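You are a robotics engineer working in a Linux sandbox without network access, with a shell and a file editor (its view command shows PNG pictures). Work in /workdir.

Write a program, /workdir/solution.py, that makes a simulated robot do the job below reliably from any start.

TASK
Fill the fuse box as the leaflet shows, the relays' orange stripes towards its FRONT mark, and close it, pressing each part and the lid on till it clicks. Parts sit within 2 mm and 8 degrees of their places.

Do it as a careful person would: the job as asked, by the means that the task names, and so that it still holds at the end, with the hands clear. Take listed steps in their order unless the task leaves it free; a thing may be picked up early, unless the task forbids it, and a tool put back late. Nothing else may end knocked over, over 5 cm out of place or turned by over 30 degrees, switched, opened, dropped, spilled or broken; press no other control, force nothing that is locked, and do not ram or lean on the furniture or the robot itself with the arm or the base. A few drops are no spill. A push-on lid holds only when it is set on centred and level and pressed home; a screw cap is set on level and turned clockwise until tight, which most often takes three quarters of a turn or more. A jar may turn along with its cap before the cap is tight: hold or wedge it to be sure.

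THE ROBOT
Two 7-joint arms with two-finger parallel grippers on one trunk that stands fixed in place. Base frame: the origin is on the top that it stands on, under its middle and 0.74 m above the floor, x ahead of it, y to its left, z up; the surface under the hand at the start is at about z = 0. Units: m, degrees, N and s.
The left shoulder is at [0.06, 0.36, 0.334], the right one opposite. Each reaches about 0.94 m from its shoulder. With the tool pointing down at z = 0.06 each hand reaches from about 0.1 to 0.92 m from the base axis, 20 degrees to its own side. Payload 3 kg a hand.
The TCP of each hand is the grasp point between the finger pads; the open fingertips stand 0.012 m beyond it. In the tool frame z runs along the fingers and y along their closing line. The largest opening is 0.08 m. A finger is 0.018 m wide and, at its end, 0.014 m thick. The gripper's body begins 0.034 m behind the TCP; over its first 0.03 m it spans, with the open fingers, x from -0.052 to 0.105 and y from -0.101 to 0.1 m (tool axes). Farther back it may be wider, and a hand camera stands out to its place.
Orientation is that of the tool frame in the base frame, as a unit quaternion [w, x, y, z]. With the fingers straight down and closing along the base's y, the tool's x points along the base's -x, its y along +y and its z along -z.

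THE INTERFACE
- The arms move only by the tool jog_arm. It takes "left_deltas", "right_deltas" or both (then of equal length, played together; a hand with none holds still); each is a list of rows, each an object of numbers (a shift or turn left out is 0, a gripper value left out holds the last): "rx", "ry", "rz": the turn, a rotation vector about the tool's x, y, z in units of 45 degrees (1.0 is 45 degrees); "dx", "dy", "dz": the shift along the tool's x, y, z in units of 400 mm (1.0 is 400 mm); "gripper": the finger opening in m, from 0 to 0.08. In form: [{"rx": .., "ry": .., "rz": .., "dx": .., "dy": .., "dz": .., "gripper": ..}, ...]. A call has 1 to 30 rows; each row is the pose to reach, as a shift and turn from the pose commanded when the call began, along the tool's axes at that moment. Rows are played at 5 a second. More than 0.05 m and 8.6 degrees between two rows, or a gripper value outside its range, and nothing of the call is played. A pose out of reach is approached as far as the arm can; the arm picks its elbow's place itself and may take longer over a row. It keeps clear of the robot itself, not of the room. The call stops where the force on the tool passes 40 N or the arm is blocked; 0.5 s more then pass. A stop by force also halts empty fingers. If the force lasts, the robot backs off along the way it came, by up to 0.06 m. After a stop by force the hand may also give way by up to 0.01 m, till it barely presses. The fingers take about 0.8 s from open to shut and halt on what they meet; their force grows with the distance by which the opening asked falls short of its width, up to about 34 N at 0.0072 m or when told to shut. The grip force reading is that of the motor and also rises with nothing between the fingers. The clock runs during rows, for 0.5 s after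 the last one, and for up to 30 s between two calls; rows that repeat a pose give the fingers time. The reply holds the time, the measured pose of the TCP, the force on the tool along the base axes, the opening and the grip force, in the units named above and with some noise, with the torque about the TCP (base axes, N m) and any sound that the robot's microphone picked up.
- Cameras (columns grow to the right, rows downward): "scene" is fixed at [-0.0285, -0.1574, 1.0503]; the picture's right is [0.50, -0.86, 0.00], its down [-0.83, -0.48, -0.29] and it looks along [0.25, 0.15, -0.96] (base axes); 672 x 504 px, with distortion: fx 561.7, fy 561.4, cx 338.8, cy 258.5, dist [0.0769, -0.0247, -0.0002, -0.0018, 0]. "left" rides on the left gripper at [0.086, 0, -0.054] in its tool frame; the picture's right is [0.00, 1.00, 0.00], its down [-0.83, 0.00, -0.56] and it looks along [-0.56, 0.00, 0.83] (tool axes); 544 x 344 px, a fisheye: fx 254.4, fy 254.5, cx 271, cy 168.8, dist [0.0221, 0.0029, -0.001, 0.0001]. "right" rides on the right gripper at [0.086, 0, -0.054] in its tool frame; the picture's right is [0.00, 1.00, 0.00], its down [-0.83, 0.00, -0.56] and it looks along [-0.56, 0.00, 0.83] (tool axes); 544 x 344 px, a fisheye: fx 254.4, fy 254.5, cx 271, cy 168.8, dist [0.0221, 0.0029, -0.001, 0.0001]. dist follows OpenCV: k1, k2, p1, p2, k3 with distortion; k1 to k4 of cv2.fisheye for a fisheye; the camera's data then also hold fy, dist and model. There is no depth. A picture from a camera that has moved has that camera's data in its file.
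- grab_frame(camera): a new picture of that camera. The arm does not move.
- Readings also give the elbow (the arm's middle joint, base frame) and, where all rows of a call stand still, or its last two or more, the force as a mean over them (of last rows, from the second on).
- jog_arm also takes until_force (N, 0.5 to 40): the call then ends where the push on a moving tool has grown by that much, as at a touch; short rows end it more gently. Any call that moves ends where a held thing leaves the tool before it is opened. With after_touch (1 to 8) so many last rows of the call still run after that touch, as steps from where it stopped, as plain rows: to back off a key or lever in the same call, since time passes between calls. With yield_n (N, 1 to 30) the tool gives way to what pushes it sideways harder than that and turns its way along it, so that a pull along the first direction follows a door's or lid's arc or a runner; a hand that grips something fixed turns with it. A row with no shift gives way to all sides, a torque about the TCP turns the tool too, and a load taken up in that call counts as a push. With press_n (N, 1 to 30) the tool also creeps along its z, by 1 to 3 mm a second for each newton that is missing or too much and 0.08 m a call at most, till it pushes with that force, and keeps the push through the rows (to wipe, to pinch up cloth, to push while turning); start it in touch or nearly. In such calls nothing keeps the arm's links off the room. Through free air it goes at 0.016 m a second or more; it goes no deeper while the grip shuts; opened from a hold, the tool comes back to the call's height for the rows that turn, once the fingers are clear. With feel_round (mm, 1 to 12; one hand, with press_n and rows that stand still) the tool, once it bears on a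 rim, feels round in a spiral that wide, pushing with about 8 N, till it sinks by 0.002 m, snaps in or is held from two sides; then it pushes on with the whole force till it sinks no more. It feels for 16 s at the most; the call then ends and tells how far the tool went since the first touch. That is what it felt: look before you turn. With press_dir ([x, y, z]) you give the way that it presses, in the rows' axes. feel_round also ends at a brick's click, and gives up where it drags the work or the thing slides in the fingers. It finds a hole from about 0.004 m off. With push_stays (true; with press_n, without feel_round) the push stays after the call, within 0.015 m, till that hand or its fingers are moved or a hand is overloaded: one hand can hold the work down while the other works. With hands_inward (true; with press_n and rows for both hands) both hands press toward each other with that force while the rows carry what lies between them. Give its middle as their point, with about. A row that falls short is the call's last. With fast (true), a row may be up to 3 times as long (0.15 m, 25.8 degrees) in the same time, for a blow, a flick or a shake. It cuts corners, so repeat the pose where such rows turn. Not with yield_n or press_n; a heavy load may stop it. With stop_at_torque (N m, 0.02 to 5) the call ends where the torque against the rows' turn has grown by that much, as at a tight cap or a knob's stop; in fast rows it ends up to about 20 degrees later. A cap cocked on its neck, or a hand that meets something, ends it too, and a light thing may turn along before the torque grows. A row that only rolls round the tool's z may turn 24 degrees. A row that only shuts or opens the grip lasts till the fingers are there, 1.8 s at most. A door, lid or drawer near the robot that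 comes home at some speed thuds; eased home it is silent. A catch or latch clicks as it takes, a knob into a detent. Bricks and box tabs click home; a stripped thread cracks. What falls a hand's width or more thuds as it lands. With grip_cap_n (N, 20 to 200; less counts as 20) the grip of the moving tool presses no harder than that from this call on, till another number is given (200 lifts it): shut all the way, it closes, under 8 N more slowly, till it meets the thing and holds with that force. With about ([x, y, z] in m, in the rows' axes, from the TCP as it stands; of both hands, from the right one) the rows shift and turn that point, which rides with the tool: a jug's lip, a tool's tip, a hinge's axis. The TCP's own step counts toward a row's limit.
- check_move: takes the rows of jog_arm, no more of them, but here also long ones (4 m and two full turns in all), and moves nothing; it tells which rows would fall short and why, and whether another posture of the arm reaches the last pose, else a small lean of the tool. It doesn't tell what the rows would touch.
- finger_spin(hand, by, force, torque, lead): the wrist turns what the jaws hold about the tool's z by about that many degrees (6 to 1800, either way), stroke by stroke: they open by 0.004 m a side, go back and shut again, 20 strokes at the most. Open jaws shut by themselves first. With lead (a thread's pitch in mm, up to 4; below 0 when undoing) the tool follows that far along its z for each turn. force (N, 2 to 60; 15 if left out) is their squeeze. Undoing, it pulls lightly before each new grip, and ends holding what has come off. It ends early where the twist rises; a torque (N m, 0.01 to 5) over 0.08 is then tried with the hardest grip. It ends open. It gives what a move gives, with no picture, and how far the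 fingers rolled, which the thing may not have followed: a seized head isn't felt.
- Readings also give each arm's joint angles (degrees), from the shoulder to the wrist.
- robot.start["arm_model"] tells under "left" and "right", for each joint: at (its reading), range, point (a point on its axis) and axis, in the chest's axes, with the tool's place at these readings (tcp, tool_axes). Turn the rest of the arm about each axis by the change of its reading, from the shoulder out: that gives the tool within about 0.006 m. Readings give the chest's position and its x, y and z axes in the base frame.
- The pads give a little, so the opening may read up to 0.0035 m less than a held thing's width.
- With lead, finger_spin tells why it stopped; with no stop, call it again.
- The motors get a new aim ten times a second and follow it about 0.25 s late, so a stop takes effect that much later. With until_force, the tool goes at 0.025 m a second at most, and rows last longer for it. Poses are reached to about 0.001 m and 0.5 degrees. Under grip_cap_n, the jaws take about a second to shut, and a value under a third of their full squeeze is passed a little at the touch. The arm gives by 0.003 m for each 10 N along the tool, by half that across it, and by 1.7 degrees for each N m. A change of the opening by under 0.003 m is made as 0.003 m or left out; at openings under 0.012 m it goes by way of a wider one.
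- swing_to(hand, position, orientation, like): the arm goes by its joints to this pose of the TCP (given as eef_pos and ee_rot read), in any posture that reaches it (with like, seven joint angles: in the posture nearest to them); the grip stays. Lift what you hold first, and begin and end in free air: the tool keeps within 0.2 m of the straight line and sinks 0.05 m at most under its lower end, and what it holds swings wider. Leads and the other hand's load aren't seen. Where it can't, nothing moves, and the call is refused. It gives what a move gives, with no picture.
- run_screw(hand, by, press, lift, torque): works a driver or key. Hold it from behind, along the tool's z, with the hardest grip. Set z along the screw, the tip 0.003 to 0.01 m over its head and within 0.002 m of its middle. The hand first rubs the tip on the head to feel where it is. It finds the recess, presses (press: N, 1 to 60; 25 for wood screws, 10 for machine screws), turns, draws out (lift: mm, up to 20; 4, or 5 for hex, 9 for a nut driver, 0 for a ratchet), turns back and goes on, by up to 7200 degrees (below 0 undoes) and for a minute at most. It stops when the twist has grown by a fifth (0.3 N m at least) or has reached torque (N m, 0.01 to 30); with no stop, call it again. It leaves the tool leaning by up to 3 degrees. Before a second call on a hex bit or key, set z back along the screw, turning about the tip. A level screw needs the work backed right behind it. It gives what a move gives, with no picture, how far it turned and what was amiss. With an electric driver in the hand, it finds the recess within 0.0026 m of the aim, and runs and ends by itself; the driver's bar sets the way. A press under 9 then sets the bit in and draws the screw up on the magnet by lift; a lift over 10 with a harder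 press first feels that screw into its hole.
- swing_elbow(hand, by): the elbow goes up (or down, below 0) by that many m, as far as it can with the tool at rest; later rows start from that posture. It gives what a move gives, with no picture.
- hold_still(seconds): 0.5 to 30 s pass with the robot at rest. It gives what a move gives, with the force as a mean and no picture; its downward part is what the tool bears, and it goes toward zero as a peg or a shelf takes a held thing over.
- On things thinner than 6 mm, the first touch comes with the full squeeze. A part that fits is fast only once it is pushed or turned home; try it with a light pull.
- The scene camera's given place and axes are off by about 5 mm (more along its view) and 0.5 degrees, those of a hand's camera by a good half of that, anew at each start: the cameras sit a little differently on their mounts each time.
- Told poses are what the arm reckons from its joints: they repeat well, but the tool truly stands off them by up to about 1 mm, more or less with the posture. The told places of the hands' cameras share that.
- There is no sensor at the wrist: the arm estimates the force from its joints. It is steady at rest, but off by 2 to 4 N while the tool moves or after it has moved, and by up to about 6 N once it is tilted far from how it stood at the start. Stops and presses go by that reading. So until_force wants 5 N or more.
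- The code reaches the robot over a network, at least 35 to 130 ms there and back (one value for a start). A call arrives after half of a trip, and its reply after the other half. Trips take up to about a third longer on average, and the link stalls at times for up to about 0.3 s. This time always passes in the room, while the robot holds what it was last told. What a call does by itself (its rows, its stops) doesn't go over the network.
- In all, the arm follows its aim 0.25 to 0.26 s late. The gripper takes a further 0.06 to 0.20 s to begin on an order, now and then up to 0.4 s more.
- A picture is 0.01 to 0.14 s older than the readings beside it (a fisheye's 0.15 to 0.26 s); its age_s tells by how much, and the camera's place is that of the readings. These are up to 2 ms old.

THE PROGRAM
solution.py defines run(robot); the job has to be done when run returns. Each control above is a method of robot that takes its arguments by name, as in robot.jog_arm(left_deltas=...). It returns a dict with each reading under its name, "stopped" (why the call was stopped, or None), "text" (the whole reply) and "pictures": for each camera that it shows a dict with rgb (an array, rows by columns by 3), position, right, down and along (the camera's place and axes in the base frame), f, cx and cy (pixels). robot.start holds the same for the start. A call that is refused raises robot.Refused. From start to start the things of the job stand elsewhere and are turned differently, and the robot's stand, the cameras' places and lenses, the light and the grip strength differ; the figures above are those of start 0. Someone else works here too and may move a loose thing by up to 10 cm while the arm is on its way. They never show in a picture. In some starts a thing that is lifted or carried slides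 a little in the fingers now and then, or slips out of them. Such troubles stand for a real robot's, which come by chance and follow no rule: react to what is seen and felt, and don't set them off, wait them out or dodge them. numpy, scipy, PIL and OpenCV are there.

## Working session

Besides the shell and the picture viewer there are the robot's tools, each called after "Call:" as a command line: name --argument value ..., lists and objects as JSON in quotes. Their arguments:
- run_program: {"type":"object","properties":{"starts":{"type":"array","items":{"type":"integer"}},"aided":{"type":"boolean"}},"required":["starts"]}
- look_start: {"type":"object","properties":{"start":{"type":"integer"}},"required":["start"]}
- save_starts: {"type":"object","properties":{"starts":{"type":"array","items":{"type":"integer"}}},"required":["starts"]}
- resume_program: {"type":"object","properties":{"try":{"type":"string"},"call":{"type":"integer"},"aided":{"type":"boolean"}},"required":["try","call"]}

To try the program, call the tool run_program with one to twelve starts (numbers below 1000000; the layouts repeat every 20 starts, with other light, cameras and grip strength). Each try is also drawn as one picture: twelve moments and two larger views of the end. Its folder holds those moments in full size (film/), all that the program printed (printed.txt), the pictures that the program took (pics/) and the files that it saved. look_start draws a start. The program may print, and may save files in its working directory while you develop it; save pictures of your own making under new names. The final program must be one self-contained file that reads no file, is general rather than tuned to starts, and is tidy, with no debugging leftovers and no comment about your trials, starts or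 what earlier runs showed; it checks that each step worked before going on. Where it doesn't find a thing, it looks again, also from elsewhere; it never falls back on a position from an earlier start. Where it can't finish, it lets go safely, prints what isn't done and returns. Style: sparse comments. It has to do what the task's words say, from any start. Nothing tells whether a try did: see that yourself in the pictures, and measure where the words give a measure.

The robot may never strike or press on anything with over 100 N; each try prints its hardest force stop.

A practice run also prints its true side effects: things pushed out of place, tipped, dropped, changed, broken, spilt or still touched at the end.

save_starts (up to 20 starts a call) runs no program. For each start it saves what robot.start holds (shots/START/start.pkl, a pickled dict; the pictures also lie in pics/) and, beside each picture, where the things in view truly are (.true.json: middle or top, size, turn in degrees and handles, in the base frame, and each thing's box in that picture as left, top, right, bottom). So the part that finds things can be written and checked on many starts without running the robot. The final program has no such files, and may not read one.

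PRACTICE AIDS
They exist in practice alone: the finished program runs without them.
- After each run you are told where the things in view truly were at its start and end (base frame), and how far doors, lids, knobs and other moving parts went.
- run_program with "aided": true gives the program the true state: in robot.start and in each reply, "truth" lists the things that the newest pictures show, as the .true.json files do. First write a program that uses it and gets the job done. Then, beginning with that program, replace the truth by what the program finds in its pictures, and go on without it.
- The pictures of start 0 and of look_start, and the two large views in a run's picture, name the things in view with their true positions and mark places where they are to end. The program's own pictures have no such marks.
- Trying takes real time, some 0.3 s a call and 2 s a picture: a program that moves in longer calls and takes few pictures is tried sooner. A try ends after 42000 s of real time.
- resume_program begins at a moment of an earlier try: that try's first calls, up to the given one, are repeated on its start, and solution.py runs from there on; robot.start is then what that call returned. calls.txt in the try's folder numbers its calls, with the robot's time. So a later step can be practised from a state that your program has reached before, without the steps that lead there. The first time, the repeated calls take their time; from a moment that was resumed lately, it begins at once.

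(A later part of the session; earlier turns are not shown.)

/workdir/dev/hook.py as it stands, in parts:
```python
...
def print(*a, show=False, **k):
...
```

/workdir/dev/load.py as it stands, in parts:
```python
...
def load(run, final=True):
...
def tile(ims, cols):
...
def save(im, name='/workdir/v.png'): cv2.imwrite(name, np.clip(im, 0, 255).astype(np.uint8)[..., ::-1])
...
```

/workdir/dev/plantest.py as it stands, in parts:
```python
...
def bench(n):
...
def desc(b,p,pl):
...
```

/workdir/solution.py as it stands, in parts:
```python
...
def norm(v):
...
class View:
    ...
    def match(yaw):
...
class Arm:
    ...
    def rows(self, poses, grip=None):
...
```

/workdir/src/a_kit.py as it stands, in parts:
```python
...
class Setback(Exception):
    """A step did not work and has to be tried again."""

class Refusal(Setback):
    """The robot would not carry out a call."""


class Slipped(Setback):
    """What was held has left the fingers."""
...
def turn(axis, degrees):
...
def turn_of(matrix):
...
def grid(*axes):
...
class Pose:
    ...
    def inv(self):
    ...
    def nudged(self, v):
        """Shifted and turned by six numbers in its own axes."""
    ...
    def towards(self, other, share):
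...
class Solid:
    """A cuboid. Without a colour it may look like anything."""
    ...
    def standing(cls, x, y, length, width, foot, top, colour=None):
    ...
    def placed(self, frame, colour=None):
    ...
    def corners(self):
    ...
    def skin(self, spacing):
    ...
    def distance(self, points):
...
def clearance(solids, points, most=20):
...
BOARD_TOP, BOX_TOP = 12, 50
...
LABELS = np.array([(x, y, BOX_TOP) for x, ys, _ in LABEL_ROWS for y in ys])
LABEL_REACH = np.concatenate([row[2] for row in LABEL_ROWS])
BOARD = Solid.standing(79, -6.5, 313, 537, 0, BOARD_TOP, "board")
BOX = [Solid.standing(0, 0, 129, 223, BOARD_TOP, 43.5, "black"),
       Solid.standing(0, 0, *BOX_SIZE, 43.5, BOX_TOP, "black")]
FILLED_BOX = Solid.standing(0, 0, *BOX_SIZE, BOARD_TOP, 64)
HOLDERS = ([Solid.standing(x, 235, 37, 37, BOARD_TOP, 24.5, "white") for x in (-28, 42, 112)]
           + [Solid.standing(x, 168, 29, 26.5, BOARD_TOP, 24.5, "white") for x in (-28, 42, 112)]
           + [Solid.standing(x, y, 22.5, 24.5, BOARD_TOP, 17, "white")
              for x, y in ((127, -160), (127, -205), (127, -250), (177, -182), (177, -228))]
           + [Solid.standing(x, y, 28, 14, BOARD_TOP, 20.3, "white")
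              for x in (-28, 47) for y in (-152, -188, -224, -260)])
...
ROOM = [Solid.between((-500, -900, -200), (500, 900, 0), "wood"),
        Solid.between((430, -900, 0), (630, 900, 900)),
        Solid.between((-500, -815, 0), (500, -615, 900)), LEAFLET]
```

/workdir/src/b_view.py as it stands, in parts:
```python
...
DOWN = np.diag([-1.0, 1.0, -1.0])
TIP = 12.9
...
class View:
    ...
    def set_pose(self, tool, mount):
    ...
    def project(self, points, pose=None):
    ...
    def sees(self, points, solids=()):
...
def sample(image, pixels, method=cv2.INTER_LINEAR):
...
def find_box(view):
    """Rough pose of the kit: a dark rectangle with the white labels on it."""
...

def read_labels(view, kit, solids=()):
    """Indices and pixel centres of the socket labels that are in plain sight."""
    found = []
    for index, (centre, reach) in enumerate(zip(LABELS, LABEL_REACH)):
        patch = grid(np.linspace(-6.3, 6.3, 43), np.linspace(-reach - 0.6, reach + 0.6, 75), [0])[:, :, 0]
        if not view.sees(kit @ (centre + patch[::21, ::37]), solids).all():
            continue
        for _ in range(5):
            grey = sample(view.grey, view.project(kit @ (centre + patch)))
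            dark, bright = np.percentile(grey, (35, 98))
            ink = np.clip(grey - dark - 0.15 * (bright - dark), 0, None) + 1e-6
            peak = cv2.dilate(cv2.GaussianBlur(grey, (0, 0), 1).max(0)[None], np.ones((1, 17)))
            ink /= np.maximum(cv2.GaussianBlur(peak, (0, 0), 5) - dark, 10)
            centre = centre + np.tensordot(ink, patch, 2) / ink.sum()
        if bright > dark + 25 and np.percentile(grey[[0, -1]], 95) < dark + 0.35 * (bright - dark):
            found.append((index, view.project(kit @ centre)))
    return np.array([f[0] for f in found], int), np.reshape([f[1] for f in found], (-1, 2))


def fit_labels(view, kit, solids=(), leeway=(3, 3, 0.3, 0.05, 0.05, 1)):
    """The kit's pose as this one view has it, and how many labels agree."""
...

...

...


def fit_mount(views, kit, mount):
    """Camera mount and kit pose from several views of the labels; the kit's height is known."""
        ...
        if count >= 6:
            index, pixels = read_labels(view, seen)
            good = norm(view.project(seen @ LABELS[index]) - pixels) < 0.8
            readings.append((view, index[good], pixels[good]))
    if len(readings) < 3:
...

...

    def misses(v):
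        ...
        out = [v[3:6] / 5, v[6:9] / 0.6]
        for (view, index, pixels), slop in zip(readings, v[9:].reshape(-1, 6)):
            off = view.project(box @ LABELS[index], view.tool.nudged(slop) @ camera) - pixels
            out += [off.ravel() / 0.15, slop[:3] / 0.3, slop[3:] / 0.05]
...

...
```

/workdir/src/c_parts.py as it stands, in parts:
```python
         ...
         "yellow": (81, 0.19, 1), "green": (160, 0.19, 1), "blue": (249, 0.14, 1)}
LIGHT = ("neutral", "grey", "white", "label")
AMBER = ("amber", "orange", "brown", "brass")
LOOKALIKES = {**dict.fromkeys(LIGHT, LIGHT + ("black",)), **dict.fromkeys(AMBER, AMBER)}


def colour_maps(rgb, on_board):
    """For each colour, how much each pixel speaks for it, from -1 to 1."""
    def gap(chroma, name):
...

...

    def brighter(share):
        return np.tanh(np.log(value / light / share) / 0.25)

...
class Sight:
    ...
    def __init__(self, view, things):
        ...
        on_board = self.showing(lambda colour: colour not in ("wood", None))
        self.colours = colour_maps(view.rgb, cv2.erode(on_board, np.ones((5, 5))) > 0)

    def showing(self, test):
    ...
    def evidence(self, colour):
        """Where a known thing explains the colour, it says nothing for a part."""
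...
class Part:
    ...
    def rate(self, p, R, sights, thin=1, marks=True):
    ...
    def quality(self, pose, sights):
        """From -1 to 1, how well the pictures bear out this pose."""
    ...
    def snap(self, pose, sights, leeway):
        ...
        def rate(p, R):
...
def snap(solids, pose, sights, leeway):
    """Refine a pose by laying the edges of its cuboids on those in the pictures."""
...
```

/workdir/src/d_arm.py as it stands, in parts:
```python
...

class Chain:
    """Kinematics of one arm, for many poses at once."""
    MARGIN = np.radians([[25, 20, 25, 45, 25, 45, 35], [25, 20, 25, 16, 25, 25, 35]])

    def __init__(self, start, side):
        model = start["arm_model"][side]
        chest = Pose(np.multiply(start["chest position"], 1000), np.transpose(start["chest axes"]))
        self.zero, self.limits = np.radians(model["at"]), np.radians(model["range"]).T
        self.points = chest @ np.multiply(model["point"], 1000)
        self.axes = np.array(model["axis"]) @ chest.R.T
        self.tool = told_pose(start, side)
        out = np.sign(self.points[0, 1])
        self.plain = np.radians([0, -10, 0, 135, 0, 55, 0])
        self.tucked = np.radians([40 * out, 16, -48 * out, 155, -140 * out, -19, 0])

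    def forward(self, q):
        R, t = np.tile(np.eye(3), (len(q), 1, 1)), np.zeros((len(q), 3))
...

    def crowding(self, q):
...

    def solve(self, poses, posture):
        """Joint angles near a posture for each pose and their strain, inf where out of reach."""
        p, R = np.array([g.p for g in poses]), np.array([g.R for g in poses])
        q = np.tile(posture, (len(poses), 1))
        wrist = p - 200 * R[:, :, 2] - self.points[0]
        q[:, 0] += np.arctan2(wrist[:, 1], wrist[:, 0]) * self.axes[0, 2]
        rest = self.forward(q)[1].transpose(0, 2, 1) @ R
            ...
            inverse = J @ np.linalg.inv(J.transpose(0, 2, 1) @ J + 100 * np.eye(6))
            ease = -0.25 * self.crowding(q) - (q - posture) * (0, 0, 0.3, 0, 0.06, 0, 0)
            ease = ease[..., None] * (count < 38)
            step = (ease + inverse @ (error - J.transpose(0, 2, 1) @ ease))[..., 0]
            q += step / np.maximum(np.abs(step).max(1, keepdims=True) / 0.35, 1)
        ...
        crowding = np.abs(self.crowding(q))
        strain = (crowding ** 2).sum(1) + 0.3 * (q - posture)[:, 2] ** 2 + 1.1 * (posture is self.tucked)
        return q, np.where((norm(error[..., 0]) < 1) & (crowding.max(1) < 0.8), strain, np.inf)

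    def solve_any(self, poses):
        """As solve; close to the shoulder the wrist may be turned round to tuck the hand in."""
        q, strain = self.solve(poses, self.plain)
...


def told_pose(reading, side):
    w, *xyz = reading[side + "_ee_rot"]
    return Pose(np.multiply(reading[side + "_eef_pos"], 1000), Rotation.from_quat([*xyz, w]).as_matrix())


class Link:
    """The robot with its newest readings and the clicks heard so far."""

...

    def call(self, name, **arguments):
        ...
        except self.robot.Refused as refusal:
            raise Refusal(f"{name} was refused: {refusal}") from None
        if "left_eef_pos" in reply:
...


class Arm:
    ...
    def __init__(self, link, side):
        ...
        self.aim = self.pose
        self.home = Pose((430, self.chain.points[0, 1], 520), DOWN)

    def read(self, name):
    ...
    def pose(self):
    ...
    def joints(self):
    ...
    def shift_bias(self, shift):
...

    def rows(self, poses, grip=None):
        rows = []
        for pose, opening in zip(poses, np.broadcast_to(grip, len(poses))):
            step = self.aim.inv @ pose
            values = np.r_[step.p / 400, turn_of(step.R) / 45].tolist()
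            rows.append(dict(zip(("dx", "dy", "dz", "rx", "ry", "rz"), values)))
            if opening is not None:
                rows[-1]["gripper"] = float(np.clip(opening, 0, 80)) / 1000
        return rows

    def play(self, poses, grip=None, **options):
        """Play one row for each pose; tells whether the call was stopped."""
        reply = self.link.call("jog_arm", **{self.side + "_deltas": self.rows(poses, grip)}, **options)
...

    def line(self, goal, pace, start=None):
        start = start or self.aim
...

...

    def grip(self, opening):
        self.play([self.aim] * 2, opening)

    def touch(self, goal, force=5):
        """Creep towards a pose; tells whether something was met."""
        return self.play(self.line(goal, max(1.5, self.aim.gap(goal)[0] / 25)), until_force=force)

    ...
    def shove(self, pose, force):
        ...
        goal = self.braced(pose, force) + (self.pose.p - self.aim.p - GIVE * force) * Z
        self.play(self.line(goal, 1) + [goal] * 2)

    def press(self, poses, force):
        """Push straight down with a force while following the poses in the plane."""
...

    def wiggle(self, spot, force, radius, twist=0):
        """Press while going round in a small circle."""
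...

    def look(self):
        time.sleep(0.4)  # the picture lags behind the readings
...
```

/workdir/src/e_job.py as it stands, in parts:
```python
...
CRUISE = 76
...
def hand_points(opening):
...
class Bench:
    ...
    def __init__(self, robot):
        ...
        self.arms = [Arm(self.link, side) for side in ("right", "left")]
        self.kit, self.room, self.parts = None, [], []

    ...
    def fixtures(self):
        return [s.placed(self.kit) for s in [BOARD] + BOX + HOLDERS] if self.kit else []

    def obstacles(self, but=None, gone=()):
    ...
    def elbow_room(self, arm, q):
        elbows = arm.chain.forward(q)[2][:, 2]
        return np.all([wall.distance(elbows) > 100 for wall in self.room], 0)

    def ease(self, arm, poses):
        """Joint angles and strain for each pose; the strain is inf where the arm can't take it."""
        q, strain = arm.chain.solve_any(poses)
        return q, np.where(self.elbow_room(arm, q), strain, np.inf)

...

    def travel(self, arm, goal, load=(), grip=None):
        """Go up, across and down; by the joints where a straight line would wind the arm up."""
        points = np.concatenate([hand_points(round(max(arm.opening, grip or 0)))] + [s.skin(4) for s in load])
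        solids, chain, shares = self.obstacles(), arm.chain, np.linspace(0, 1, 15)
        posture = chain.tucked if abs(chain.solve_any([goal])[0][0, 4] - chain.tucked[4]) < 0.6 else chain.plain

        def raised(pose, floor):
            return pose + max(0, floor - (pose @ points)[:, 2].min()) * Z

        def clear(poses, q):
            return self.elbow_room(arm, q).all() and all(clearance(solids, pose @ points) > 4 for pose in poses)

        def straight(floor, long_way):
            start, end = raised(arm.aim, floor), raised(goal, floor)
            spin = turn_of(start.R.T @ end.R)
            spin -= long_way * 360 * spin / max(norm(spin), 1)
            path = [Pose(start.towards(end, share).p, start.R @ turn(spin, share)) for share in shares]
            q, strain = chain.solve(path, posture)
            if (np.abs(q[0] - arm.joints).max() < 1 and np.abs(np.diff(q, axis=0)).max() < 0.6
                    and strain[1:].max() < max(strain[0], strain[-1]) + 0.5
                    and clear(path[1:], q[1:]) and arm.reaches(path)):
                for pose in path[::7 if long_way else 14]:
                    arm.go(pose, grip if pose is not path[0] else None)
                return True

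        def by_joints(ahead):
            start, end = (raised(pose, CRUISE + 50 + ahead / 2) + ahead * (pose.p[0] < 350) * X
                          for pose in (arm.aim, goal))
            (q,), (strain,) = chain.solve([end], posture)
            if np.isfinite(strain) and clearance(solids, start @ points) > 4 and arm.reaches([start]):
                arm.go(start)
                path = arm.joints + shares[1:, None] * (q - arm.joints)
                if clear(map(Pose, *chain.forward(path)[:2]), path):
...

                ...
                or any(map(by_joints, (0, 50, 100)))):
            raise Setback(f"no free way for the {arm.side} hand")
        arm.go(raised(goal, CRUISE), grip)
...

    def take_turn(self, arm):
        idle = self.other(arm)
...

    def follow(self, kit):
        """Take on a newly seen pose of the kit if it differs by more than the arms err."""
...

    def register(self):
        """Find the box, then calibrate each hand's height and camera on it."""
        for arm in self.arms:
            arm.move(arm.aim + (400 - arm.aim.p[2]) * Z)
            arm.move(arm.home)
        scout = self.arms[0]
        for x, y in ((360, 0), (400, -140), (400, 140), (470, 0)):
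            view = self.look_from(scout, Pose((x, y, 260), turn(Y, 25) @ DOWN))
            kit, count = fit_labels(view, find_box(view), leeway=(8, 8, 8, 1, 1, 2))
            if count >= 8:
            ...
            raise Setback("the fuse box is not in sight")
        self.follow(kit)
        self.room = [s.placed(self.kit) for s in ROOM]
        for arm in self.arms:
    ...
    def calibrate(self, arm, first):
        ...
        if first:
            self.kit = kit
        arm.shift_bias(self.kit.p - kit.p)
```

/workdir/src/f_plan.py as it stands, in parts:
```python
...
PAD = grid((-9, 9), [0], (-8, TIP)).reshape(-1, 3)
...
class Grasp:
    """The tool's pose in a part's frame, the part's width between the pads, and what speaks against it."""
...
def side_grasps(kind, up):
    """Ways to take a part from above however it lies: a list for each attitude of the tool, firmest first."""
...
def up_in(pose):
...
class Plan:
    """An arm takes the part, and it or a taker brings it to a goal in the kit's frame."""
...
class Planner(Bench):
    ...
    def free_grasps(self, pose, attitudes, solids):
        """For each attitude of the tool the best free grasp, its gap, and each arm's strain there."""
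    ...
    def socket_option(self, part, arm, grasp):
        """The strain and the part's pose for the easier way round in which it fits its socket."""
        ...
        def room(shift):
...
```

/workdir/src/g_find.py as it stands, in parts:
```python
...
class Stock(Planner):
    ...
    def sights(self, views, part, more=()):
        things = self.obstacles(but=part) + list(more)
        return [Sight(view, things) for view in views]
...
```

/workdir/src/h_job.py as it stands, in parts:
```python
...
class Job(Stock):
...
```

```bash
cd /workdir && cat >> dev/load.py <<'E'
def job_at(run, index):
    L = pickle.load(open('/workdir/runs/%s/log.pkl' % run, 'rb')); S = L['states'][index]
    class R: start = S['start']; Refused = Exception
    j = Job(R); j.kit = Pose(*S['kit']); j.room = [s.placed(Pose(*S['room'])) for s in ROOM]
    for p, (P, h) in zip(j.parts, S['parts']): p.pose, p.home = P and Pose(*P), h
    for a, (b, m, aim) in zip(j.arms, S['arms']): a.bias, a.mount, a.aim = b, Pose(*m), Pose(*aim)
    if S['load']: j.load = (j.arms[S['load'][0]], j.parts[S['load'][1]], Pose(*S['load'][2]))
    return j
def inserts(run):
    L = open('/workdir/runs/%s/log.txt' % run).read().split('\n')
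    return [int([l for l in L[:i] if ' view ' in l][-1].split()[-1]) for i, l in enumerate(L) if l.startswith('insert')]
E
cat > /tmp/b.py <<'E'
exec(open('/workdir/dev/load.py').read())
j=job_at('023_start205',36); arm,part,held=j.load
s,goal=j.socket_option(part,arm,Grasp(held.inv,5)); T=j.kit@goal@held.inv
print(s,T.p,turn_of(T.R@DOWN.T))
now=np.radians([45,-1,-22,122,57,80,-161])
end=T+np.array([100,0,130])
(q,),_=arm.chain.solve([end],arm.chain.plain); print(np.degrees(q))
for q in (q,np.radians([57,39,-1,89,1,52,85])):
  path=now+np.linspace(0,1,7)[:,None]*(q-now); p,R,pts,_=arm.chain.forward(path)
  for a,b,c in zip(p,R,pts): print(a.round(),b[:,2],c[6].round(),'%.0f'%clearance(j.room,Pose(a,b)@hand_points(5),200))
print(j.room[-1].corners().round())
E
python /tmp/b.py; sed -n '673,683p' runs/023_start205/calls.txt | tr '\n' ';'
```

```text
6.957873482216424e-09 [212.21  59.98  64.89] [-0.    0.01  1.82]
[ 58.99   2.22   0.   138.44   0.03  39.32  57.1 ]
[459. -19. 373.] [-0.44  0.71 -0.54] [504. -90. 428.] 65
[433.  -8. 325.] [-0.45  0.56 -0.7 ] [478. -63. 395.] 95
[409.   0. 285.] [-0.42  0.39 -0.82] [452. -38. 367.] 112
[388.   9. 253.] [-0.35  0.23 -0.91] [423. -14. 344.] 120
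[366.  22. 228.] [-0.25  0.11 -0.96] [392.  11. 325.] 138
[342.  39. 210.] [-0.13  0.03 -0.99] [355.  36. 309.] 181
[312.  60. 195.] [-0. -0. -1.] [312.  60. 295.] 182
[459. -19. 373.] [-0.44  0.71 -0.54] [504. -90. 428.] 65
[467.  11. 330.] [-0.44  0.55 -0.71] [511. -43. 401.] 60
[473.  44. 289.] [-0.41  0.38 -0.83] [514.   7. 373.] 60
[477.  82. 252.] [-0.33  0.22 -0.92] [511.  60. 343.] 43
[477. 125. 216.] [-0.23  0.1  -0.97] [500. 115. 313.] 53
[469. 174. 182.] [-0.12  0.03 -0.99] [480. 171. 282.] 77
[452. 226. 149.] [-0.  0. -1.] [452. 225. 249.] 77
[[ 491. -223.   -4.]
 [ 653. -223.  271.]
 [ 490.  207.   -4.]
 [ 652.  207.  271.]
 [ 508. -223.  -14.]
 [ 670. -223.  261.]
 [ 507.  207.  -14.]
 [ 669.  207.  261.]]
673 1014.2 s check_move;674 1014.3 s check_move;675 1015.9 s jog_arm;676 1016.8 s check_move;677 1016.8 s check_move;678 1016.9 s check_move;679 1019.0 s swing_to;680 1020.1 s jog_arm;681 1021.6 s jog_arm;682 1023.4 s jog_arm;683 1024.3 s check_move;
```

```bash
cd /workdir && cat > /tmp/b.py <<'E'
exec(open('/workdir/dev/load.py').read())
for run in ('023_start205','023_start209'):
    j=job_at(run,0); C={'r':j.arms[0].chain,'l':j.arms[1].chain}; rows=[]
    for l in open('runs/%s/log.txt'%run):
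        m=re.match(r'  (\d+) \d+s (.) .*? p\[(.*?)\].*J\[(.*?)\]',l)
        if m: rows.append((int(m[1]),m[2],np.array(m[3].split(),float),np.array(m[4].split(),float)))
    for s in 'rl':
        R=[r for r in rows if r[1]==s]; q=np.radians([r[3] for r in R]); p,Rm,pts,_=C[s].forward(q)
        qn,st=C[s].solve([Pose(a,b) for a,b in zip(p,Rm)],C[s].plain); en=C[s].forward(qn)[2][:,2]
        e=pts[:,2]; d=norm(e-en); out=np.abs(e[:,1])
        print(run,s,'elbow |y| max',np.sort(out)[-4:].round(),'dev pct',np.percentile(d,(50,80,95,100)).round())
        print('  home',[tuple(r[3][[0,2]].astype(int).tolist()) for r in R if r[2][2]>500][:14])
        print('  worst',[(R[i][0],R[i][3].astype(int).tolist()) for i in np.argsort(-out)[:2]])
for n in range(20):
    s=pickle.load(open('shots/%d/start.pkl'%n,'rb')); print(np.round(s['right_joint angles'][:3]).astype(int),int(s['right_elbow'][1]*1000),np.round(s['left_joint angles'][:3]).astype(int),end='; ')
E
python /tmp/b.py | sed 's/  */ /g'; grep -n "feel_round" -B3 -A8 runs/009_start0/solution.py | head -40; grep -i "felt\|feel\|went" runs/009_start0/*.txt | head -5 | cut -c1-400
```

```text
023_start205 r elbow |y| max [397. 397. 399. 407.] dev pct [ 21. 60. 95. 186.]
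 home [(2, -1), (-13, 9), (-8, 6), (-8, 6), (0, 0), (0, 0), (0, 0), (0, 0), (0, 0), (-7, 5), (-11, 8)]
 worst [(505, [58, -10, -35, 124, 51, 82, -155]), (659, [45, -10, -22, 124, 53, 83, -155])]
023_start205 l elbow |y| max [388. 403. 447. 477.] dev pct [ 8. 23. 69. 124.]
 home [(8, -6), (28, -19), (37, -26), (-13, 9), (-3, 2), (-3, 2), (14, -10), (7, -5), (7, -5)]
 worst [(250, [37, -38, -26, 122, -15, 93, 16]), (71, [28, -36, -19, 123, -11, 91, 12])]
023_start209 r elbow |y| max [461. 466. 466. 505.] dev pct [ 26. 67. 187. 239.]
 home [(-1, 1), (-14, 9), (-14, 10), (5, -4), (12, -8), (-21, 15), (0, 0), (-26, 18), (21, -15), (2, -1), (2, -1), (-22, 15), (-22, 16)]
 worst [(507, [48, -38, -19, 169, -16, 49, -46]), (253, [34, -37, -3, 170, -2, 48, -56])]
023_start209 l elbow |y| max [424. 451. 485. 488.] dev pct [ 5. 30. 64. 162.]
 home [(9, -6), (1, -1), (-16, 11), (-1, 1), (16, -12), (0, 0), (1, 0), (0, 0), (0, 0), (0, 0)]
 worst [(423, [45, -35, -11, 168, -8, 47, -49]), (575, [45, -34, -11, 168, -8, 47, -49])]
[ -4 -13 0] -361 [20 -2 8]; [-3 -4 0] -364 [10 10 6]; [ 64 -23 -38] -439 [ 6 -10 4]; [ 6 -17 6] -352 [23 4 4]; [-12 -22 0] -351 [25 30 2]; [4 0 0] -356 [22 -8 6]; [ 0 -11 0] -359 [16 10 5]; [ 11 -14 7] -349 [ 5 10 5]; [ 1 -1 1] -356 [23 3 3]; [ 1 -32 4] -355 [19 10 4]; [18 -3 4] -334 [ 6 -17 7]; [ 3 -23 4] -356 [13 15 5]; [ 2 -13 0] -358 [14 11 6]; [ 5 -28 6] -357 [14 1 5]; [ 2 -39 -1] -367 [14 16 8]; [ 8 -12 6] -348 [17 10 5]; [12 4 5] -331 [ 0 -7 4]; [-16 -23 0] -347 [30 8 0]; [15 16 3] -312 [ 0 -10 1]; [-24 -32 0] -319 [35 2 6]; 75-                if r[h+'_wrist_force'][2]>28 or r['stopped']: break
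76-        elif mode=='feel':
77-            txt(b.go(h,p-[0,0,0.003],R))
78:            txt(b.go(h,b.cmd[h][0],R,hold=5,press_n=27,feel_round=2.5))
79-        elif mode=='wiggle':
80-            b.go(h,p-[0,0,0.003],R)
81-            txt(b.go(h,b.cmd[h][0],R,hold=5,press_n=5)); b.cmd[h]=(b.pose(h)[0],R)
82-            rows=[dict(dy=v/400) for v in(0.5,1,1.5,1,0.5,0,-.5,-1,-1.5,-1,-.5,0,0)]
83-            b.last=robot.jog_arm(right_deltas=rows,press_n=5); b.rep(h,'wig'); txt(b.last); b.cmd[h]=(b.pose(h)[0],R)
84-            txt(b.go(h,b.cmd[h][0],R,hold=8,press_n=27))
85-        b.cmd[h]=(b.pose(h)[0],R)
86-        b.look(h,'pressed')
runs/009_start0/printed.txt:===== (0.302, -0.198) 4 (0, 0.8) feel
runs/009_start0/printed.txt:   >> ["right joints allow a turn about the tool's z of: [100.0, -260.0]", 'the right tool went since the first touch: [0.0008, 0.0002, -0.0065]', 'heard: snap', 'stopped in row 6 (right hand): it sank and bears again, or is held from two sides; the commanded pose is now the measured one']
runs/009_start0/printed.txt:===== (0.302, -0.27) 2 (1.0, 0) feel
runs/009_start0/printed.txt:   >> ["right joints allow a turn about the tool's z of: [0.0, -270.0]", 'the right tool went since the first touch: [-0.0018, -0.0002, -0.0034]', 'stopped in row 6 (right hand): it sank and bears again, or is held from two sides; the commanded pose is now the measured one']
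runs/009_start0/printed.txt:===== (0.227, -0.198) 6 (0, 0) feel
```

```bash
cd /workdir && grep -n "view\|^box\|^find" runs/023_start209/log.txt | sed -n '44,58p' | cut -c1-60 | tr '\n' ';'; cat > /tmp/b.py <<'E'
exec(open('/workdir/dev/load.py').read())
L,vs=load('023_start209')
j=job_at('023_start209',len(L['states'])-1); part=j.parts[1]; j.load=None
V=[vs[i] for i in (44,45,46,47)]
S=j.sights(V,part); ims=[]
for s in S[:3]:
    e=s.colours['grey']; b=s.colours['black']
    ims+=[s.view.rgb,np.stack([127+127*e,127+127*s.evidence('amber'),127+127*b],-1)]
save(tile(ims,2))
E
python /tmp/b.py
```

```text
188:  199 view 40;195:  204 view 41;205:  215 view 42;225:  233 view 43;226:box 19 [ 0.5  -0.43 -0.02];228:  236 view 44;230:  239 view 45;232:  242 view 46;239:  251 view 47;241:find grey cube relay 4 [] None;243:  254 view 48;245:  257 view 49;247:  260 view 50;249:  263 view 51;251:  266 view 52;
```

View /workdir/v.png

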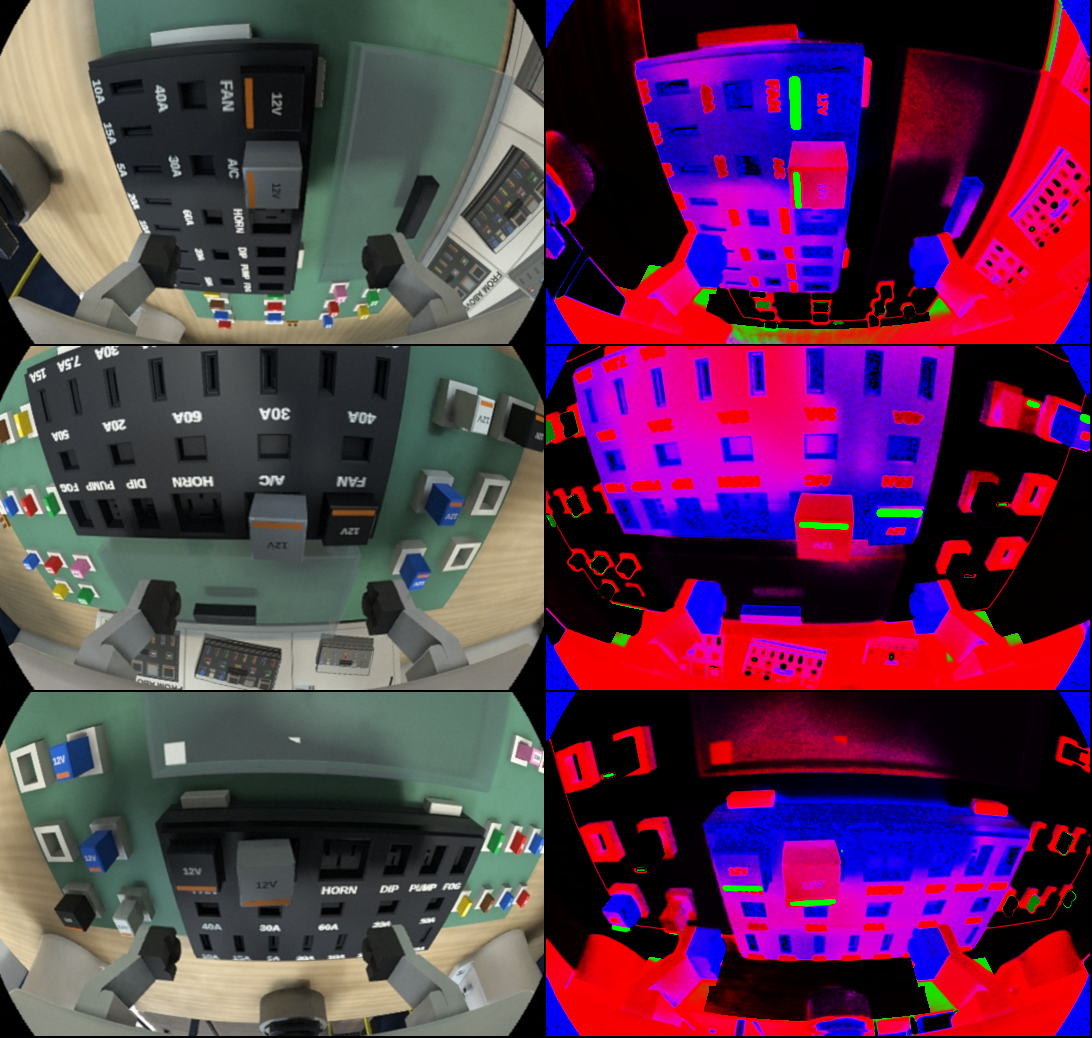

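```bash
cd /workdir && cat > /tmp/b.py <<'E'
exec(open('/workdir/dev/plantest.py').read().split("if __name__")[0])
Chain.solve_any=lambda self,poses: self.solve(poses,self.plain)
b=bench(2)
for p in b.parts[:11]: p.pose=p.place
for p in b.parts[11:14]:
    if p.pose.R[2,2]<0.9: p.pose=b.parts[15].pose; b.parts[15].pose=None
    solids=b.obstacles(but=p); t=time.time()
    for arm,g,gap,c in b.free_grasps(p.pose,side_grasps(p.kind,up_in(p.pose)),solids):
        s,goal=b.socket_option(p,arm,g)
        if s<3: print(p.name,desc(b,p,Plan('fit',c+s,arm,g,gap,goal)),'s%.1f'%s,g.tool.p,np.degrees(b.ease(arm,[b.kit@goal@g.tool])[0][0]).round())
    print(time.time()-t); p.pose=p.place
E
python /tmp/b.py
```

```text
28.397401571273804
20.00301480293274
16.1227445602417
```

```bash
cd /workdir && cat > /tmp/b.py <<'E'
exec(open('/workdir/dev/plantest.py').read().split("if __name__")[0])
Chain.solve_any=lambda self,poses: self.solve(poses,self.plain)
b=bench(2)
for p in b.parts[:11]: p.pose=p.place
arm=b.arms[1]
for p in b.parts[11:14]:
  solids=b.obstacles(but=p)
  for yaw in (0,180,90,-90):
    out=[]
    for tilt in (-30,-22,-15,15,22,30):
        R=turn(Z,yaw)@DOWN@turn(Y,tilt); T=b.kit@p.place@Pose((0,0,-6),R)@Pose((0,0,-TIP))
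        T=T+Z*(52-(T@PAD)[:,2].min())
        q,s=arm.chain.solve([T],arm.chain.plain)
        if s[0]<9: out.append('%d: s%.1f c%.0f %s'%(tilt,s[0],clearance(solids,T@hand_points(13 if yaw%180==0 else 27)),np.degrees(q[0]).round().astype(int)))
    print(p.place.p[1],yaw,*out)
  p.pose=p.place
E
python /tmp/b.py | sed 's/  */ /g'
```

```text
94.5 0 30: s0.3 c2 [ 54 1 0 167 41 38 16]
94.5 180 -30: s0.3 c-1 [ 54 1 0 167 41 38 -164]
94.5 90 -30: s0.2 c-20 [ 68 4 1 162 -15 43 -187] -22: s0.5 c-3 [ 67 0 0 167 -15 34 -189]
94.5 -90 22: s0.3 c-3 [ 67 0 0 167 -15 34 -9] 30: s0.1 c-20 [ 70 4 0 162 -15 43 -7]
67.5 0 -30: s1.2 c-31 [ 72 0 0 170 -89 28 -201] 15: s0.6 c2 [ 67 0 0 170 41 21 27] 22: s0.3 c2 [ 62 1 0 167 43 29 22] 30: s0.1 c2 [ 57 3 1 164 42 39 18]
67.5 180 -30: s0.1 c-1 [ 57 4 1 163 42 38 -162] -22: s0.3 c2 [ 62 1 0 167 43 29 -158] -15: s0.6 c2 [ 67 0 0 170 41 21 -153] 15: s0.6 c2 [ 59 0 0 170 -83 13 -39] 22: s0.6 c-14 [ 65 0 0 170 -88 20 -29] 30: s0.6 c-31 [ 72 0 0 170 -89 29 -21]
67.5 90 -30: s0.1 c-27 [ 69 7 2 157 -13 45 -187] -22: s0.3 c-27 [ 68 3 1 163 -13 35 -188] -15: s0.6 c-14 [ 67 1 0 168 -13 26 -190]
67.5 -90 15: s0.4 c-14 [ 68 1 0 168 -13 26 -10] 22: s0.1 c-27 [ 70 3 0 163 -13 35 -8] 30: s0.0 c-27 [ 72 7 0 157 -13 45 -7]
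40.5 0 15: s0.3 c-1 [ 68 2 0 166 40 22 30] 22: s0.1 c-1 [ 64 3 1 163 42 30 24] 30: s0.0 c2 [ 58 6 1 160 43 39 20]
40.5 180 -30: s0.0 c-1 [ 58 6 1 160 43 39 -160] -22: s0.1 c2 [ 64 4 1 163 42 30 -156] -15: s0.3 c2 [ 68 2 0 166 40 22 -150] 15: s0.3 c-1 [ 63 3 0 167 -76 14 -43] 22: s0.3 c-14 [ 68 2 0 166 -82 20 -32] 30: s0.3 c-31 [ 75 2 0 166 -85 29 -24]
40.5 90 -30: s0.1 c-27 [ 70 10 3 153 -12 47 -187] -22: s0.2 c-27 [ 69 6 2 159 -12 37 -188] -15: s0.3 c-27 [ 68 3 2 163 -11 28 -190]
40.5 -90 15: s0.1 c-27 [ 70 3 0 163 -11 28 -10] 22: s0.0 c-27 [ 72 6 0 159 -12 37 -8] 30: s0.0 c-27 [ 73 10 -1 153 -12 47 -7]
```

```bash
cd /workdir && cp -r src /tmp/src_023 && python - <<'E'
def edit(p,*pairs):
    s=open(p).read()
    for a,b in pairs:
        if isinstance(a,tuple):
            i=s.index(a[0]); k=s.index(a[1],i) if a[1] else len(s); s=s[:i]+b+s[k:]
        else:
            assert s.count(a)==1,(p,a,s.count(a)); s=s.replace(a,b)
    open(p,'w').write(s)
open('/workdir/dev/edit.py','w').write('''def edit(p,*pairs):
    p='/workdir/'+p; s=open(p).read()
    for a,b in pairs:
        if isinstance(a,tuple):
            i=s.index(a[0]); k=s.index(a[1],i) if a[1] else len(s); s=s[:i]+b+s[k:]
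        else:
            assert s.count(a)==1,(p,a,s.count(a)); s=s.replace(a,b)
    open(p,'w').write(s)
''')
edit('src/a_kit.py',
('''class Refusal(Setback):
    """The robot would not carry out a call."""


''',''),
('43.5, "black"),','43.5, "box"),'),('BOX_TOP, "black")]','BOX_TOP, "box")]\nPRINT = [Solid.standing(x, y, 8, 2 * reach + 2, BOX_TOP, BOX_TOP + 0.1, "white")\n         for (x, y, _), reach in zip(LABELS, LABEL_REACH)]'))

edit('src/d_arm.py',
(('class Chain:','    def forward('),'''class Chain:
    """Kinematics of one arm, for many poses at once."""
    REST = np.radians([0, -10, 0, 135, 0, 55, 0])
    MARGIN = np.radians([[25, 20, 25, 45, 25, 45, 35], [25, 20, 25, 16, 25, 25, 35]])

    def __init__(self, start, side):
        model = start["arm_model"][side]
        chest = Pose(np.multiply(start["chest position"], 1000), np.transpose(start["chest axes"]))
        self.zero, self.limits = np.radians(model["at"]), np.radians(model["range"]).T
        self.points = chest @ np.multiply(model["point"], 1000)
        self.axes = np.array(model["axis"]) @ chest.R.T
        self.tool = told_pose(start, side)

'''),
('''    def solve(self, poses, posture):
        """Joint angles near a posture for each pose and their strain, inf where out of reach."""''','''    def solve(self, poses):
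        """Elbow-up joint angles for each pose and their strain, inf where out of reach."""'''),
('np.tile(posture,','np.tile(self.REST,'),('q[:, 0] += np','q[:, 0] = np'),
('''            ease = -0.25 * self.crowding(q) - (q - posture) * (0, 0, 0.3, 0, 0.06, 0, 0)
            ease = ease[..., None] * (count < 38)
''','''            ease = (-0.25 * self.crowding(q) - q * (0, 0, 0.3, 0, 0.06, 0, 0))[..., None] * (count < 38)
'''),
('0.3 * (q - posture)[:, 2] ** 2 + 1.1 * (posture is self.tucked)','0.3 * q[:, 2] ** 2'),
(('\n    def solve_any','\n\ndef told_pose'),''),
('raise Refusal(','raise Setback('),
('class Link:','''def along(path, pace):
    """Poses a row apart on a chain of poses, easing into and out of a long way."""
    ends = np.cumsum([0] + [max(np.divide(a.gap(b), (pace, 7))) + 1e-6 for a, b in zip(path, path[1:])])
    count = int(ends[-1]) + 1
    shares = np.linspace(0, 1, count + 1)[1:]
    if count > 1 and (pace > 20 or path[0].gap(path[-1])[1] > 15):
        shares = np.r_[0.3 / count, np.linspace(0, 1, count + 2)[1:-1], 1 - 0.2 / count, 1]
    spots = np.interp(shares * ends[-1], ends, range(len(path))) * (1 - 1e-9)
    return [path[int(spot)].towards(path[int(spot) + 1], spot % 1) for spot in spots]


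class Link:'''),
('Pose((430, self.chain.points[0, 1], 520), DOWN)','Pose((535, self.chain.points[0, 1], 430), DOWN)'),
(('    def rows(self','    def play('),'''    def rows(self, poses, grip=None):
        rows, last = [], 0
        for pose, opening in zip(poses, np.broadcast_to(grip, len(poses))):
            step = self.aim.inv @ pose
            spin = turn_of(step.R)
            last = spin if norm(spin - last) < 180 else spin - 360 * spin / norm(spin)
            rows.append(dict(zip(("dx", "dy", "dz", "rx", "ry", "rz"), np.r_[step.p / 400, last / 45].tolist())))
            if opening is not None:
                rows[-1]["gripper"] = float(np.clip(opening, 0, 80)) / 1000
        return rows

'''),
(('    def line(self','    def grip(self'),'''    def move(self, goal, pace=35, grip=None, via=()):
        """Go through free air."""
        for path in (via, ()):
            poses = along([self.aim, *path, goal], pace) + [goal]
            for first in range(0, len(poses), 30):
                if self.play(poses[first:first + 30], grip):
                    raise Setback(f"the {self.side} hand was stopped on its way")
            off, skew = self.pose.gap(goal)
            if off < 2.2 and skew < 1.2:
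                return
        if off > 4 or skew > 2:
            raise Setback(f"the {self.side} hand fell short")

    def reaches(self, poses):
        reply = self.link.call("check_move", **{self.side + "_deltas": self.rows(poses)})
        return "fall short" not in reply["text"]

    def raise_elbow(self):
        """Bring the elbow back up if it has drifted sideways."""
        upright = self.chain.forward(self.chain.solve([self.aim])[0])[2][0, 3]
        if norm(self.chain.forward(self.joints[None])[2][0, 3] - upright) > 55:
            self.link.call("swing_elbow", hand=self.side, by=0.3)

'''),
('self.line(goal, max(1.5, self.aim.gap(goal)[0] / 25))','along([self.aim, goal], max(1.5, self.aim.gap(goal)[0] / 25))'),
('self.line(goal, 1) +','along([self.aim, goal], 1) +'),
(('    def wiggle(','    def look('),'''    def wiggle(self, spot, force, radius):
        """Press while going round in a small circle."""
        self.press([spot + radius * turn(Z, angle) @ X for angle in range(0, 540, 45)] + [spot] * 3, force)

'''))

edit('src/e_job.py',
('self.kit, self.room, self.parts = None, [], []','self.kit = self.box = None\n        self.room, self.parts, self.lettering = [], [], Lettering()'),
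('return [s.placed(self.kit) for s in [BOARD] + BOX + HOLDERS] if self.kit else []','''if not self.kit:
            return []
        return [BOARD.placed(self.kit)] + [s.placed(self.box) for s in BOX] + [s.placed(self.kit) for s in HOLDERS]'''),
('''        elbows = arm.chain.forward(q)[2][:, 2]
        return np.all([wall.distance(elbows) > 100 for wall in self.room], 0)''','''        """Whether the elbow clears the walls, also where it leans back and may drift outwards."""
        elbows, shoulder = arm.chain.forward(q)[2][:, 2], arm.chain.points[0]
        drifted = shoulder + np.outer(np.sin(np.maximum(-q[:, 1], 0)), 320 * Y * np.sign(shoulder[1]))
        return np.all([(wall.distance(elbows) > 100) & (wall.distance(drifted) > 70) for wall in self.room], 0)'''),
('arm.chain.solve_any(poses)','arm.chain.solve(poses)'),
(('    def travel(','    def take_turn('),'''    def travel(self, arm, goal, load=(), grip=None):
        """Go up, across and down, turning the way round that the joints allow."""
        points = np.concatenate([hand_points(round(max(arm.opening, grip or 0)))] + [s.skin(4) for s in load])
        solids, shares = self.obstacles(), np.linspace(0, 1, 15)[:, None]

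        def raised(pose, floor=CRUISE):
            return pose + max(0, floor - (pose @ points)[:, 2].min()) * Z

        def free_path(start, end):
            arc, R = arm.chain.forward(arm.joints + shares * (arm.chain.solve([end])[0] - arm.joints))[:2]
            line = start.p + shares * (end.p - start.p)
            for places, floor in product((line, arc), (CRUISE - 10, CRUISE + 50)):
                path = [raised(Pose(*spot), floor) for spot in zip(places, R)][1:-1]
                if (np.isfinite(self.ease(arm, path)[1][2:-2]).all()
                        and all(clearance(solids, pose @ points) > 4 for pose in path) and arm.reaches(path + [end])):
                    return path

        if raised(arm.aim).gap(arm.aim)[0] > 1:
            arm.move(raised(arm.aim))
        arm.raise_elbow()
        end = raised(goal)
        if path := free_path(arm.aim, end):
            arm.move(end, grip=grip, via=path)
        elif arm.aim.gap(arm.home)[0] > 10 and goal is not arm.home:
            self.travel(arm, arm.home, load)
            return self.travel(arm, goal, load, grip)
        else:
            raise Setback(f"no free way for the {arm.side} hand")
        if end.gap(goal)[0] > 1:
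            arm.move(goal)

'''),
(('    def follow(self','        scout = '),'''    def register(self):
        """Find the box, then calibrate each hand's height and camera on it."""
        for arm in self.arms:
            arm.raise_elbow()
            arm.move(arm.home, via=[arm.aim + (400 - arm.aim.p[2]) * Z])
'''),
('        self.follow(kit)\n','        self.kit = self.box = levelled(kit)\n'),
('''            self.kit = kit
        arm.shift_bias(self.kit.p - kit.p)''','''            self.kit = self.box = kit
        for view in views:
            view.set_pose(view.tool, arm.mount)
            self.lettering.learn(view, kit)
        arm.shift_bias(self.kit.p - kit.p)'''))

edit('src/b_view.py',
(('def fit_labels(','def fit_mount('),'''def levelled(pose):
    return Pose(pose.p * (1, 1, 0), turn(Z, turn_of(pose.R)[2]))


def align(view, box, read, leeway):
    """The box's pose as this one view has it, and how many of the points read in it agree."""
    start, move = box, np.zeros(6)
    for _ in range(3):
        points, pixels = read(box)

        def misses(v):
            return np.r_[(view.project(start.nudged(v) @ points) - pixels).ravel() / 0.25, v / leeway]

        move = least_squares(misses, move, loss="soft_l1").x
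        box = start.nudged(move)
    return box, int(np.sum(norm(view.project(box @ points) - pixels) < 0.8))


def fit_labels(view, box, leeway=(8, 8, 8, 1, 1, 2)):
    return align(view, box, lambda guess: read_labels(view, guess), leeway)


class Lettering:
    """The look of the empty box's labels, half by half, to find them again where parts hide some."""
    STEP, REACH = 0.25, 16
    SPOTS = np.concatenate([LABELS + side * LABEL_REACH[:, None] * Y for side in (-0.45, 0.45)])
    PATCH = STEP * grid(range(-13 - REACH, 17 + REACH), range(-22 - REACH, 23 + REACH), [0])[:, :, 0]
    CORE = np.s_[REACH:-REACH, REACH:-REACH]

    def __init__(self):
        self.looks = np.zeros((len(self.SPOTS),) + self.PATCH[self.CORE].shape[:2], np.float32)

    def patches(self, view, box, solids=()):
        rim = self.SPOTS[:, None] + grid((-4, 0, 4.5), (-6, -2, 2, 6), [0]).reshape(-1, 3)
        for index in np.flatnonzero(view.sees(box @ rim, solids).all(1)):
            yield index, np.sqrt(sample(view.grey, view.project(box @ (self.SPOTS[index] + self.PATCH))))

    def learn(self, view, box):
        box, count = fit_labels(view, box)
        for index, patch in self.patches(view, box) if count >= 6 else ():
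            core = patch[self.CORE]
            self.looks[index] += (core - core.mean()) * (150 / norm(box @ self.SPOTS[index] - view.pose.p)) ** 8

    def read(self, view, box, solids):
        points, pixels = [], []
        for index, patch in self.patches(view, box, solids):
            match = cv2.matchTemplate(patch, self.looks[index], cv2.TM_CCOEFF_NORMED)
            peak = np.array(np.unravel_index(match.argmax(), match.shape)) - self.REACH
            if self.looks[index].any() and match.max() > 0.8 and np.abs(peak).max() < self.REACH:
                points.append(self.SPOTS[index])
                pixels.append(view.project(box @ (points[-1] + (*self.STEP * peak, 0))))
        return np.reshape(points, (-1, 3)), np.reshape(pixels, (-1, 2))

    def fit(self, view, box, solids):
        return align(view, box, lambda guess: self.read(view, guess, solids), (1.5, 1.5, 0.3, 0.08, 0.08, 0.4))


'''),
('"""Indices and pixel centres of the socket labels that are in plain sight."""','"""The socket labels that are in plain sight, and their pixel centres."""'),
('def read_labels(view, kit, solids=()):','def read_labels(view, kit):'),
('''    found = []
    for index, (centre, reach) in enumerate(zip(LABELS, LABEL_REACH)):
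        patch =''','''    points, pixels = [], []
    for label, reach in zip(LABELS, LABEL_REACH):
        centre = label
        patch ='''),
('patch[::21, ::37]), solids).all()','patch[::21, ::37])).all()'),
('''            found.append((index, view.project(kit @ centre)))
    return np.array([f[0] for f in found], int), np.reshape([f[1] for f in found], (-1, 2))''','''            points.append(label)
            pixels.append(view.project(kit @ centre))
    return np.reshape(points, (-1, 3)), np.reshape(pixels, (-1, 2))'''),
('''            index, pixels = read_labels(view, seen)
            good = norm(view.project(seen @ LABELS[index]) - pixels) < 0.8
            readings.append((view, index[good], pixels[good]))''','''            points, pixels = read_labels(view, seen)
            good = norm(view.project(seen @ points) - pixels) < 0.8
            readings.append((view, points[good], pixels[good]))'''),
('''(view, index, pixels), slop''','''(view, points, pixels), slop'''),('box @ LABELS[index], view','box @ points, view'))
edit('src/e_job.py',('fit_labels(view, find_box(view), leeway=(8, 8, 8, 1, 1, 2))','fit_labels(view, find_box(view))'))

edit('src/c_parts.py',
(('LIGHT = (','def colour_maps'),'''LIGHT = ("neutral", "grey", "white", "label")
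AMBER = ("amber", "orange", "brown", "brass")
LOOKALIKES = {**dict.fromkeys(LIGHT, LIGHT + ("black", "box")), **dict.fromkeys(AMBER, AMBER),
              **dict.fromkeys(("grey", "white"), LIGHT + ("black",)), "black": ("black", "box")}


'''),
('def colour_maps(rgb, on_board):','def colour_maps(rgb, on_board, on_box):'),
('''    def brighter(share):''','''    if on_box.any():
        sheen = np.where(on_box, value, np.median(value[on_box])).clip(0, 255).astype(np.uint8)
        light = np.where(on_box, 3.6 * cv2.medianBlur(sheen, 101), light)

    def brighter(share):'''),
('''        self.colours = colour_maps(view.rgb, cv2.erode(on_board, np.ones((5, 5))) > 0)''','''        on_box = self.showing(lambda colour: colour == "box")
        self.colours = colour_maps(view.rgb, cv2.erode(on_board, np.ones((5, 5))) > 0, on_box > 0)'''))
edit('src/g_find.py',('things = self.obstacles(but=part) + list(more)','things = self.obstacles(but=part) + [s.placed(self.box) for s in PRINT] + list(more)'))
edit('dev/load.py',("j = Job(R); j.kit = Pose(*S['kit']);","j = Job(R); j.kit = Pose(*S['kit']); j.box = Pose(*S.get('box', S['kit']));"))
E
cat > /tmp/b.py <<'E'
exec(open('/workdir/dev/load.py').read())
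for run in ('023_start205','023_start209'):
    L,vs=load(run); I=inserts(run); kit=Pose(*L['kit']); T=Lettering(); box=kit
    for v in vs[1:L['first']]: T.learn(v,kit)
    ck=[k for k,S in enumerate(L['states']) if S['tag']=='insert']
    for i,k in zip(I,ck):
        j=job_at(run,k); arm,part,held=j.load; v=vs[i]; t=time.time()
        seen,c=T.fit(v,box,j.obstacles()+part.solids(v.tool@held)); n=len(list(T.patches(v,box,j.obstacles()+part.solids(v.tool@held))))
        if c>3: box=levelled(seen)
        out='%s %s %d/%d %s yaw%.2f at %s'%(part.name[:10],v.side[0],c,n,(seen.p-kit.p).round(1),turn_of(seen.R@kit.R.T)[2],(seen@part.place.p-kit@part.place.p).round(1))
        for w in (vs[i-1],v):
            s=j.sights([w],part); P=w.tool@held; dz=np.arange(-6,10,0.25)
            sc=part.rate(P.p+dz[:,None]*w.tool.R[:,2],np.tile(P.R,(len(dz),1,1)),s)
            b=dz[sc.argmax()]; f=part.snap(P+b*w.tool.R[:,2],s,(0.02,0.02,1,0.1,0.1,0.1))
            out+=' | %.1f %.1f q%.2f'%(b,(w.tool.inv@f).p[2]-held.p[2],part.quality(f,s))
        print(out)
E
python /tmp/b.py | sed 's/  */ /g; s/\[ /[/g'
```

```text
black cube r 25/25 [0.5 -0.5 0. ] yaw0.05 at [0.4 -0.4 -0.1] | -0.2 -0.7 q0.90 | -1.0 -0.8 q0.59
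grey cube r 22/22 [0.1 -0.4 0.1] yaw-0.02 at [0.1 -0.4 0.1] | 0.2 -1.0 q0.37 | -1.0 -1.0 q0.40
black cube r 24/24 [-0.2 -0.4 0.2] yaw0.05 at [-0.2 -0.2 0.2] | -1.2 -1.3 q0.76 | -3.0 -2.8 q0.82
blue micro r 25/25 [-0.3 -0.8 0.1] yaw-0.01 at [-0.3 -0.7 0.2] | -0.5 -1.5 q0.81 | -0.8 -1.8 q0.82
white micr r 23/23 [0. -0.7 0.1] yaw0.04 at [0. -0.7 0.2] | -0.2 -0.9 q0.68 | 0.0 0.8 q0.84
blue micro l 18/19 [0.4 0.2 -0.2] yaw-0.43 at [-0.3 -0.2 -0.3] | 0.8 0.2 q0.82 | 2.0 2.0 q0.84
green cart r 16/16 [-0.1 -0.4 -0.1] yaw-0.09 at [0. -0.4 -0.2] | -2.8 -2.5 q0.79 | -2.5 -2.5 q0.82
pink cartr l 16/16 [0.3 -0.1 -0.3] yaw-0.51 at [0.7 -0.1 -0.3] | -1.5 -1.2 q0.72 | -1.5 -0.7 q0.64
yellow car l 19/19 [0.5 0.1 -0.3] yaw-0.55 at [0.5 0. -0.3] | -1.8 -2.1 q0.72 | -1.8 -0.9 q0.63
blue cartr l 20/20 [0.8 0.3 -0.3] yaw-0.57 at [0.4 0.3 -0.4] | -0.8 -0.2 q0.68 | -0.8 -0.6 q0.72
red cartri l 18/18 [1.2 0.9 -0.3] yaw-0.48 at [0.5 0.9 -0.4] | -2.2 -2.2 q0.67 | -1.8 -1.4 q0.73
red blade l 18/15 [0.3 0.2 -0.2] yaw-0.37 at [0.8 0.4 -0.3] | -1.0 -1.2 q0.72 | -0.5 -0.9 q0.61
blue blade l 19/19 [0.5 0.5 -0. ] yaw-0.45 at [0.9 0.8 -0.1] | 0.0 -0.5 q0.63 | 0.8 0.2 q0.59
blue blade r 21/19 [0.4 0.6 -0. ] yaw-0.08 at [0.5 0.6 -0.1] | 0.2 -0.4 q0.46 | 1.0 0.6 q0.65
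blue blade r 1/21 [0.5 3.3 0. ] yaw-0.05 at [0.5 3.3 0. ] | 0.0 0.4 q0.72 | -0.5 -1.0 q0.68
black cube r 19/19 [-0.3 -0.3 -0. ] yaw0.06 at [-0.4 -0.3 -0.1] | -1.0 -0.6 q0.85 | 4.2 3.7 q0.59
grey cube l 25/24 [0.2 -0.5 -0.2] yaw0.12 at [0.1 -0.5 -0.2] | 1.8 2.4 q-0.79 | 8.5 8.2 q-0.60
```

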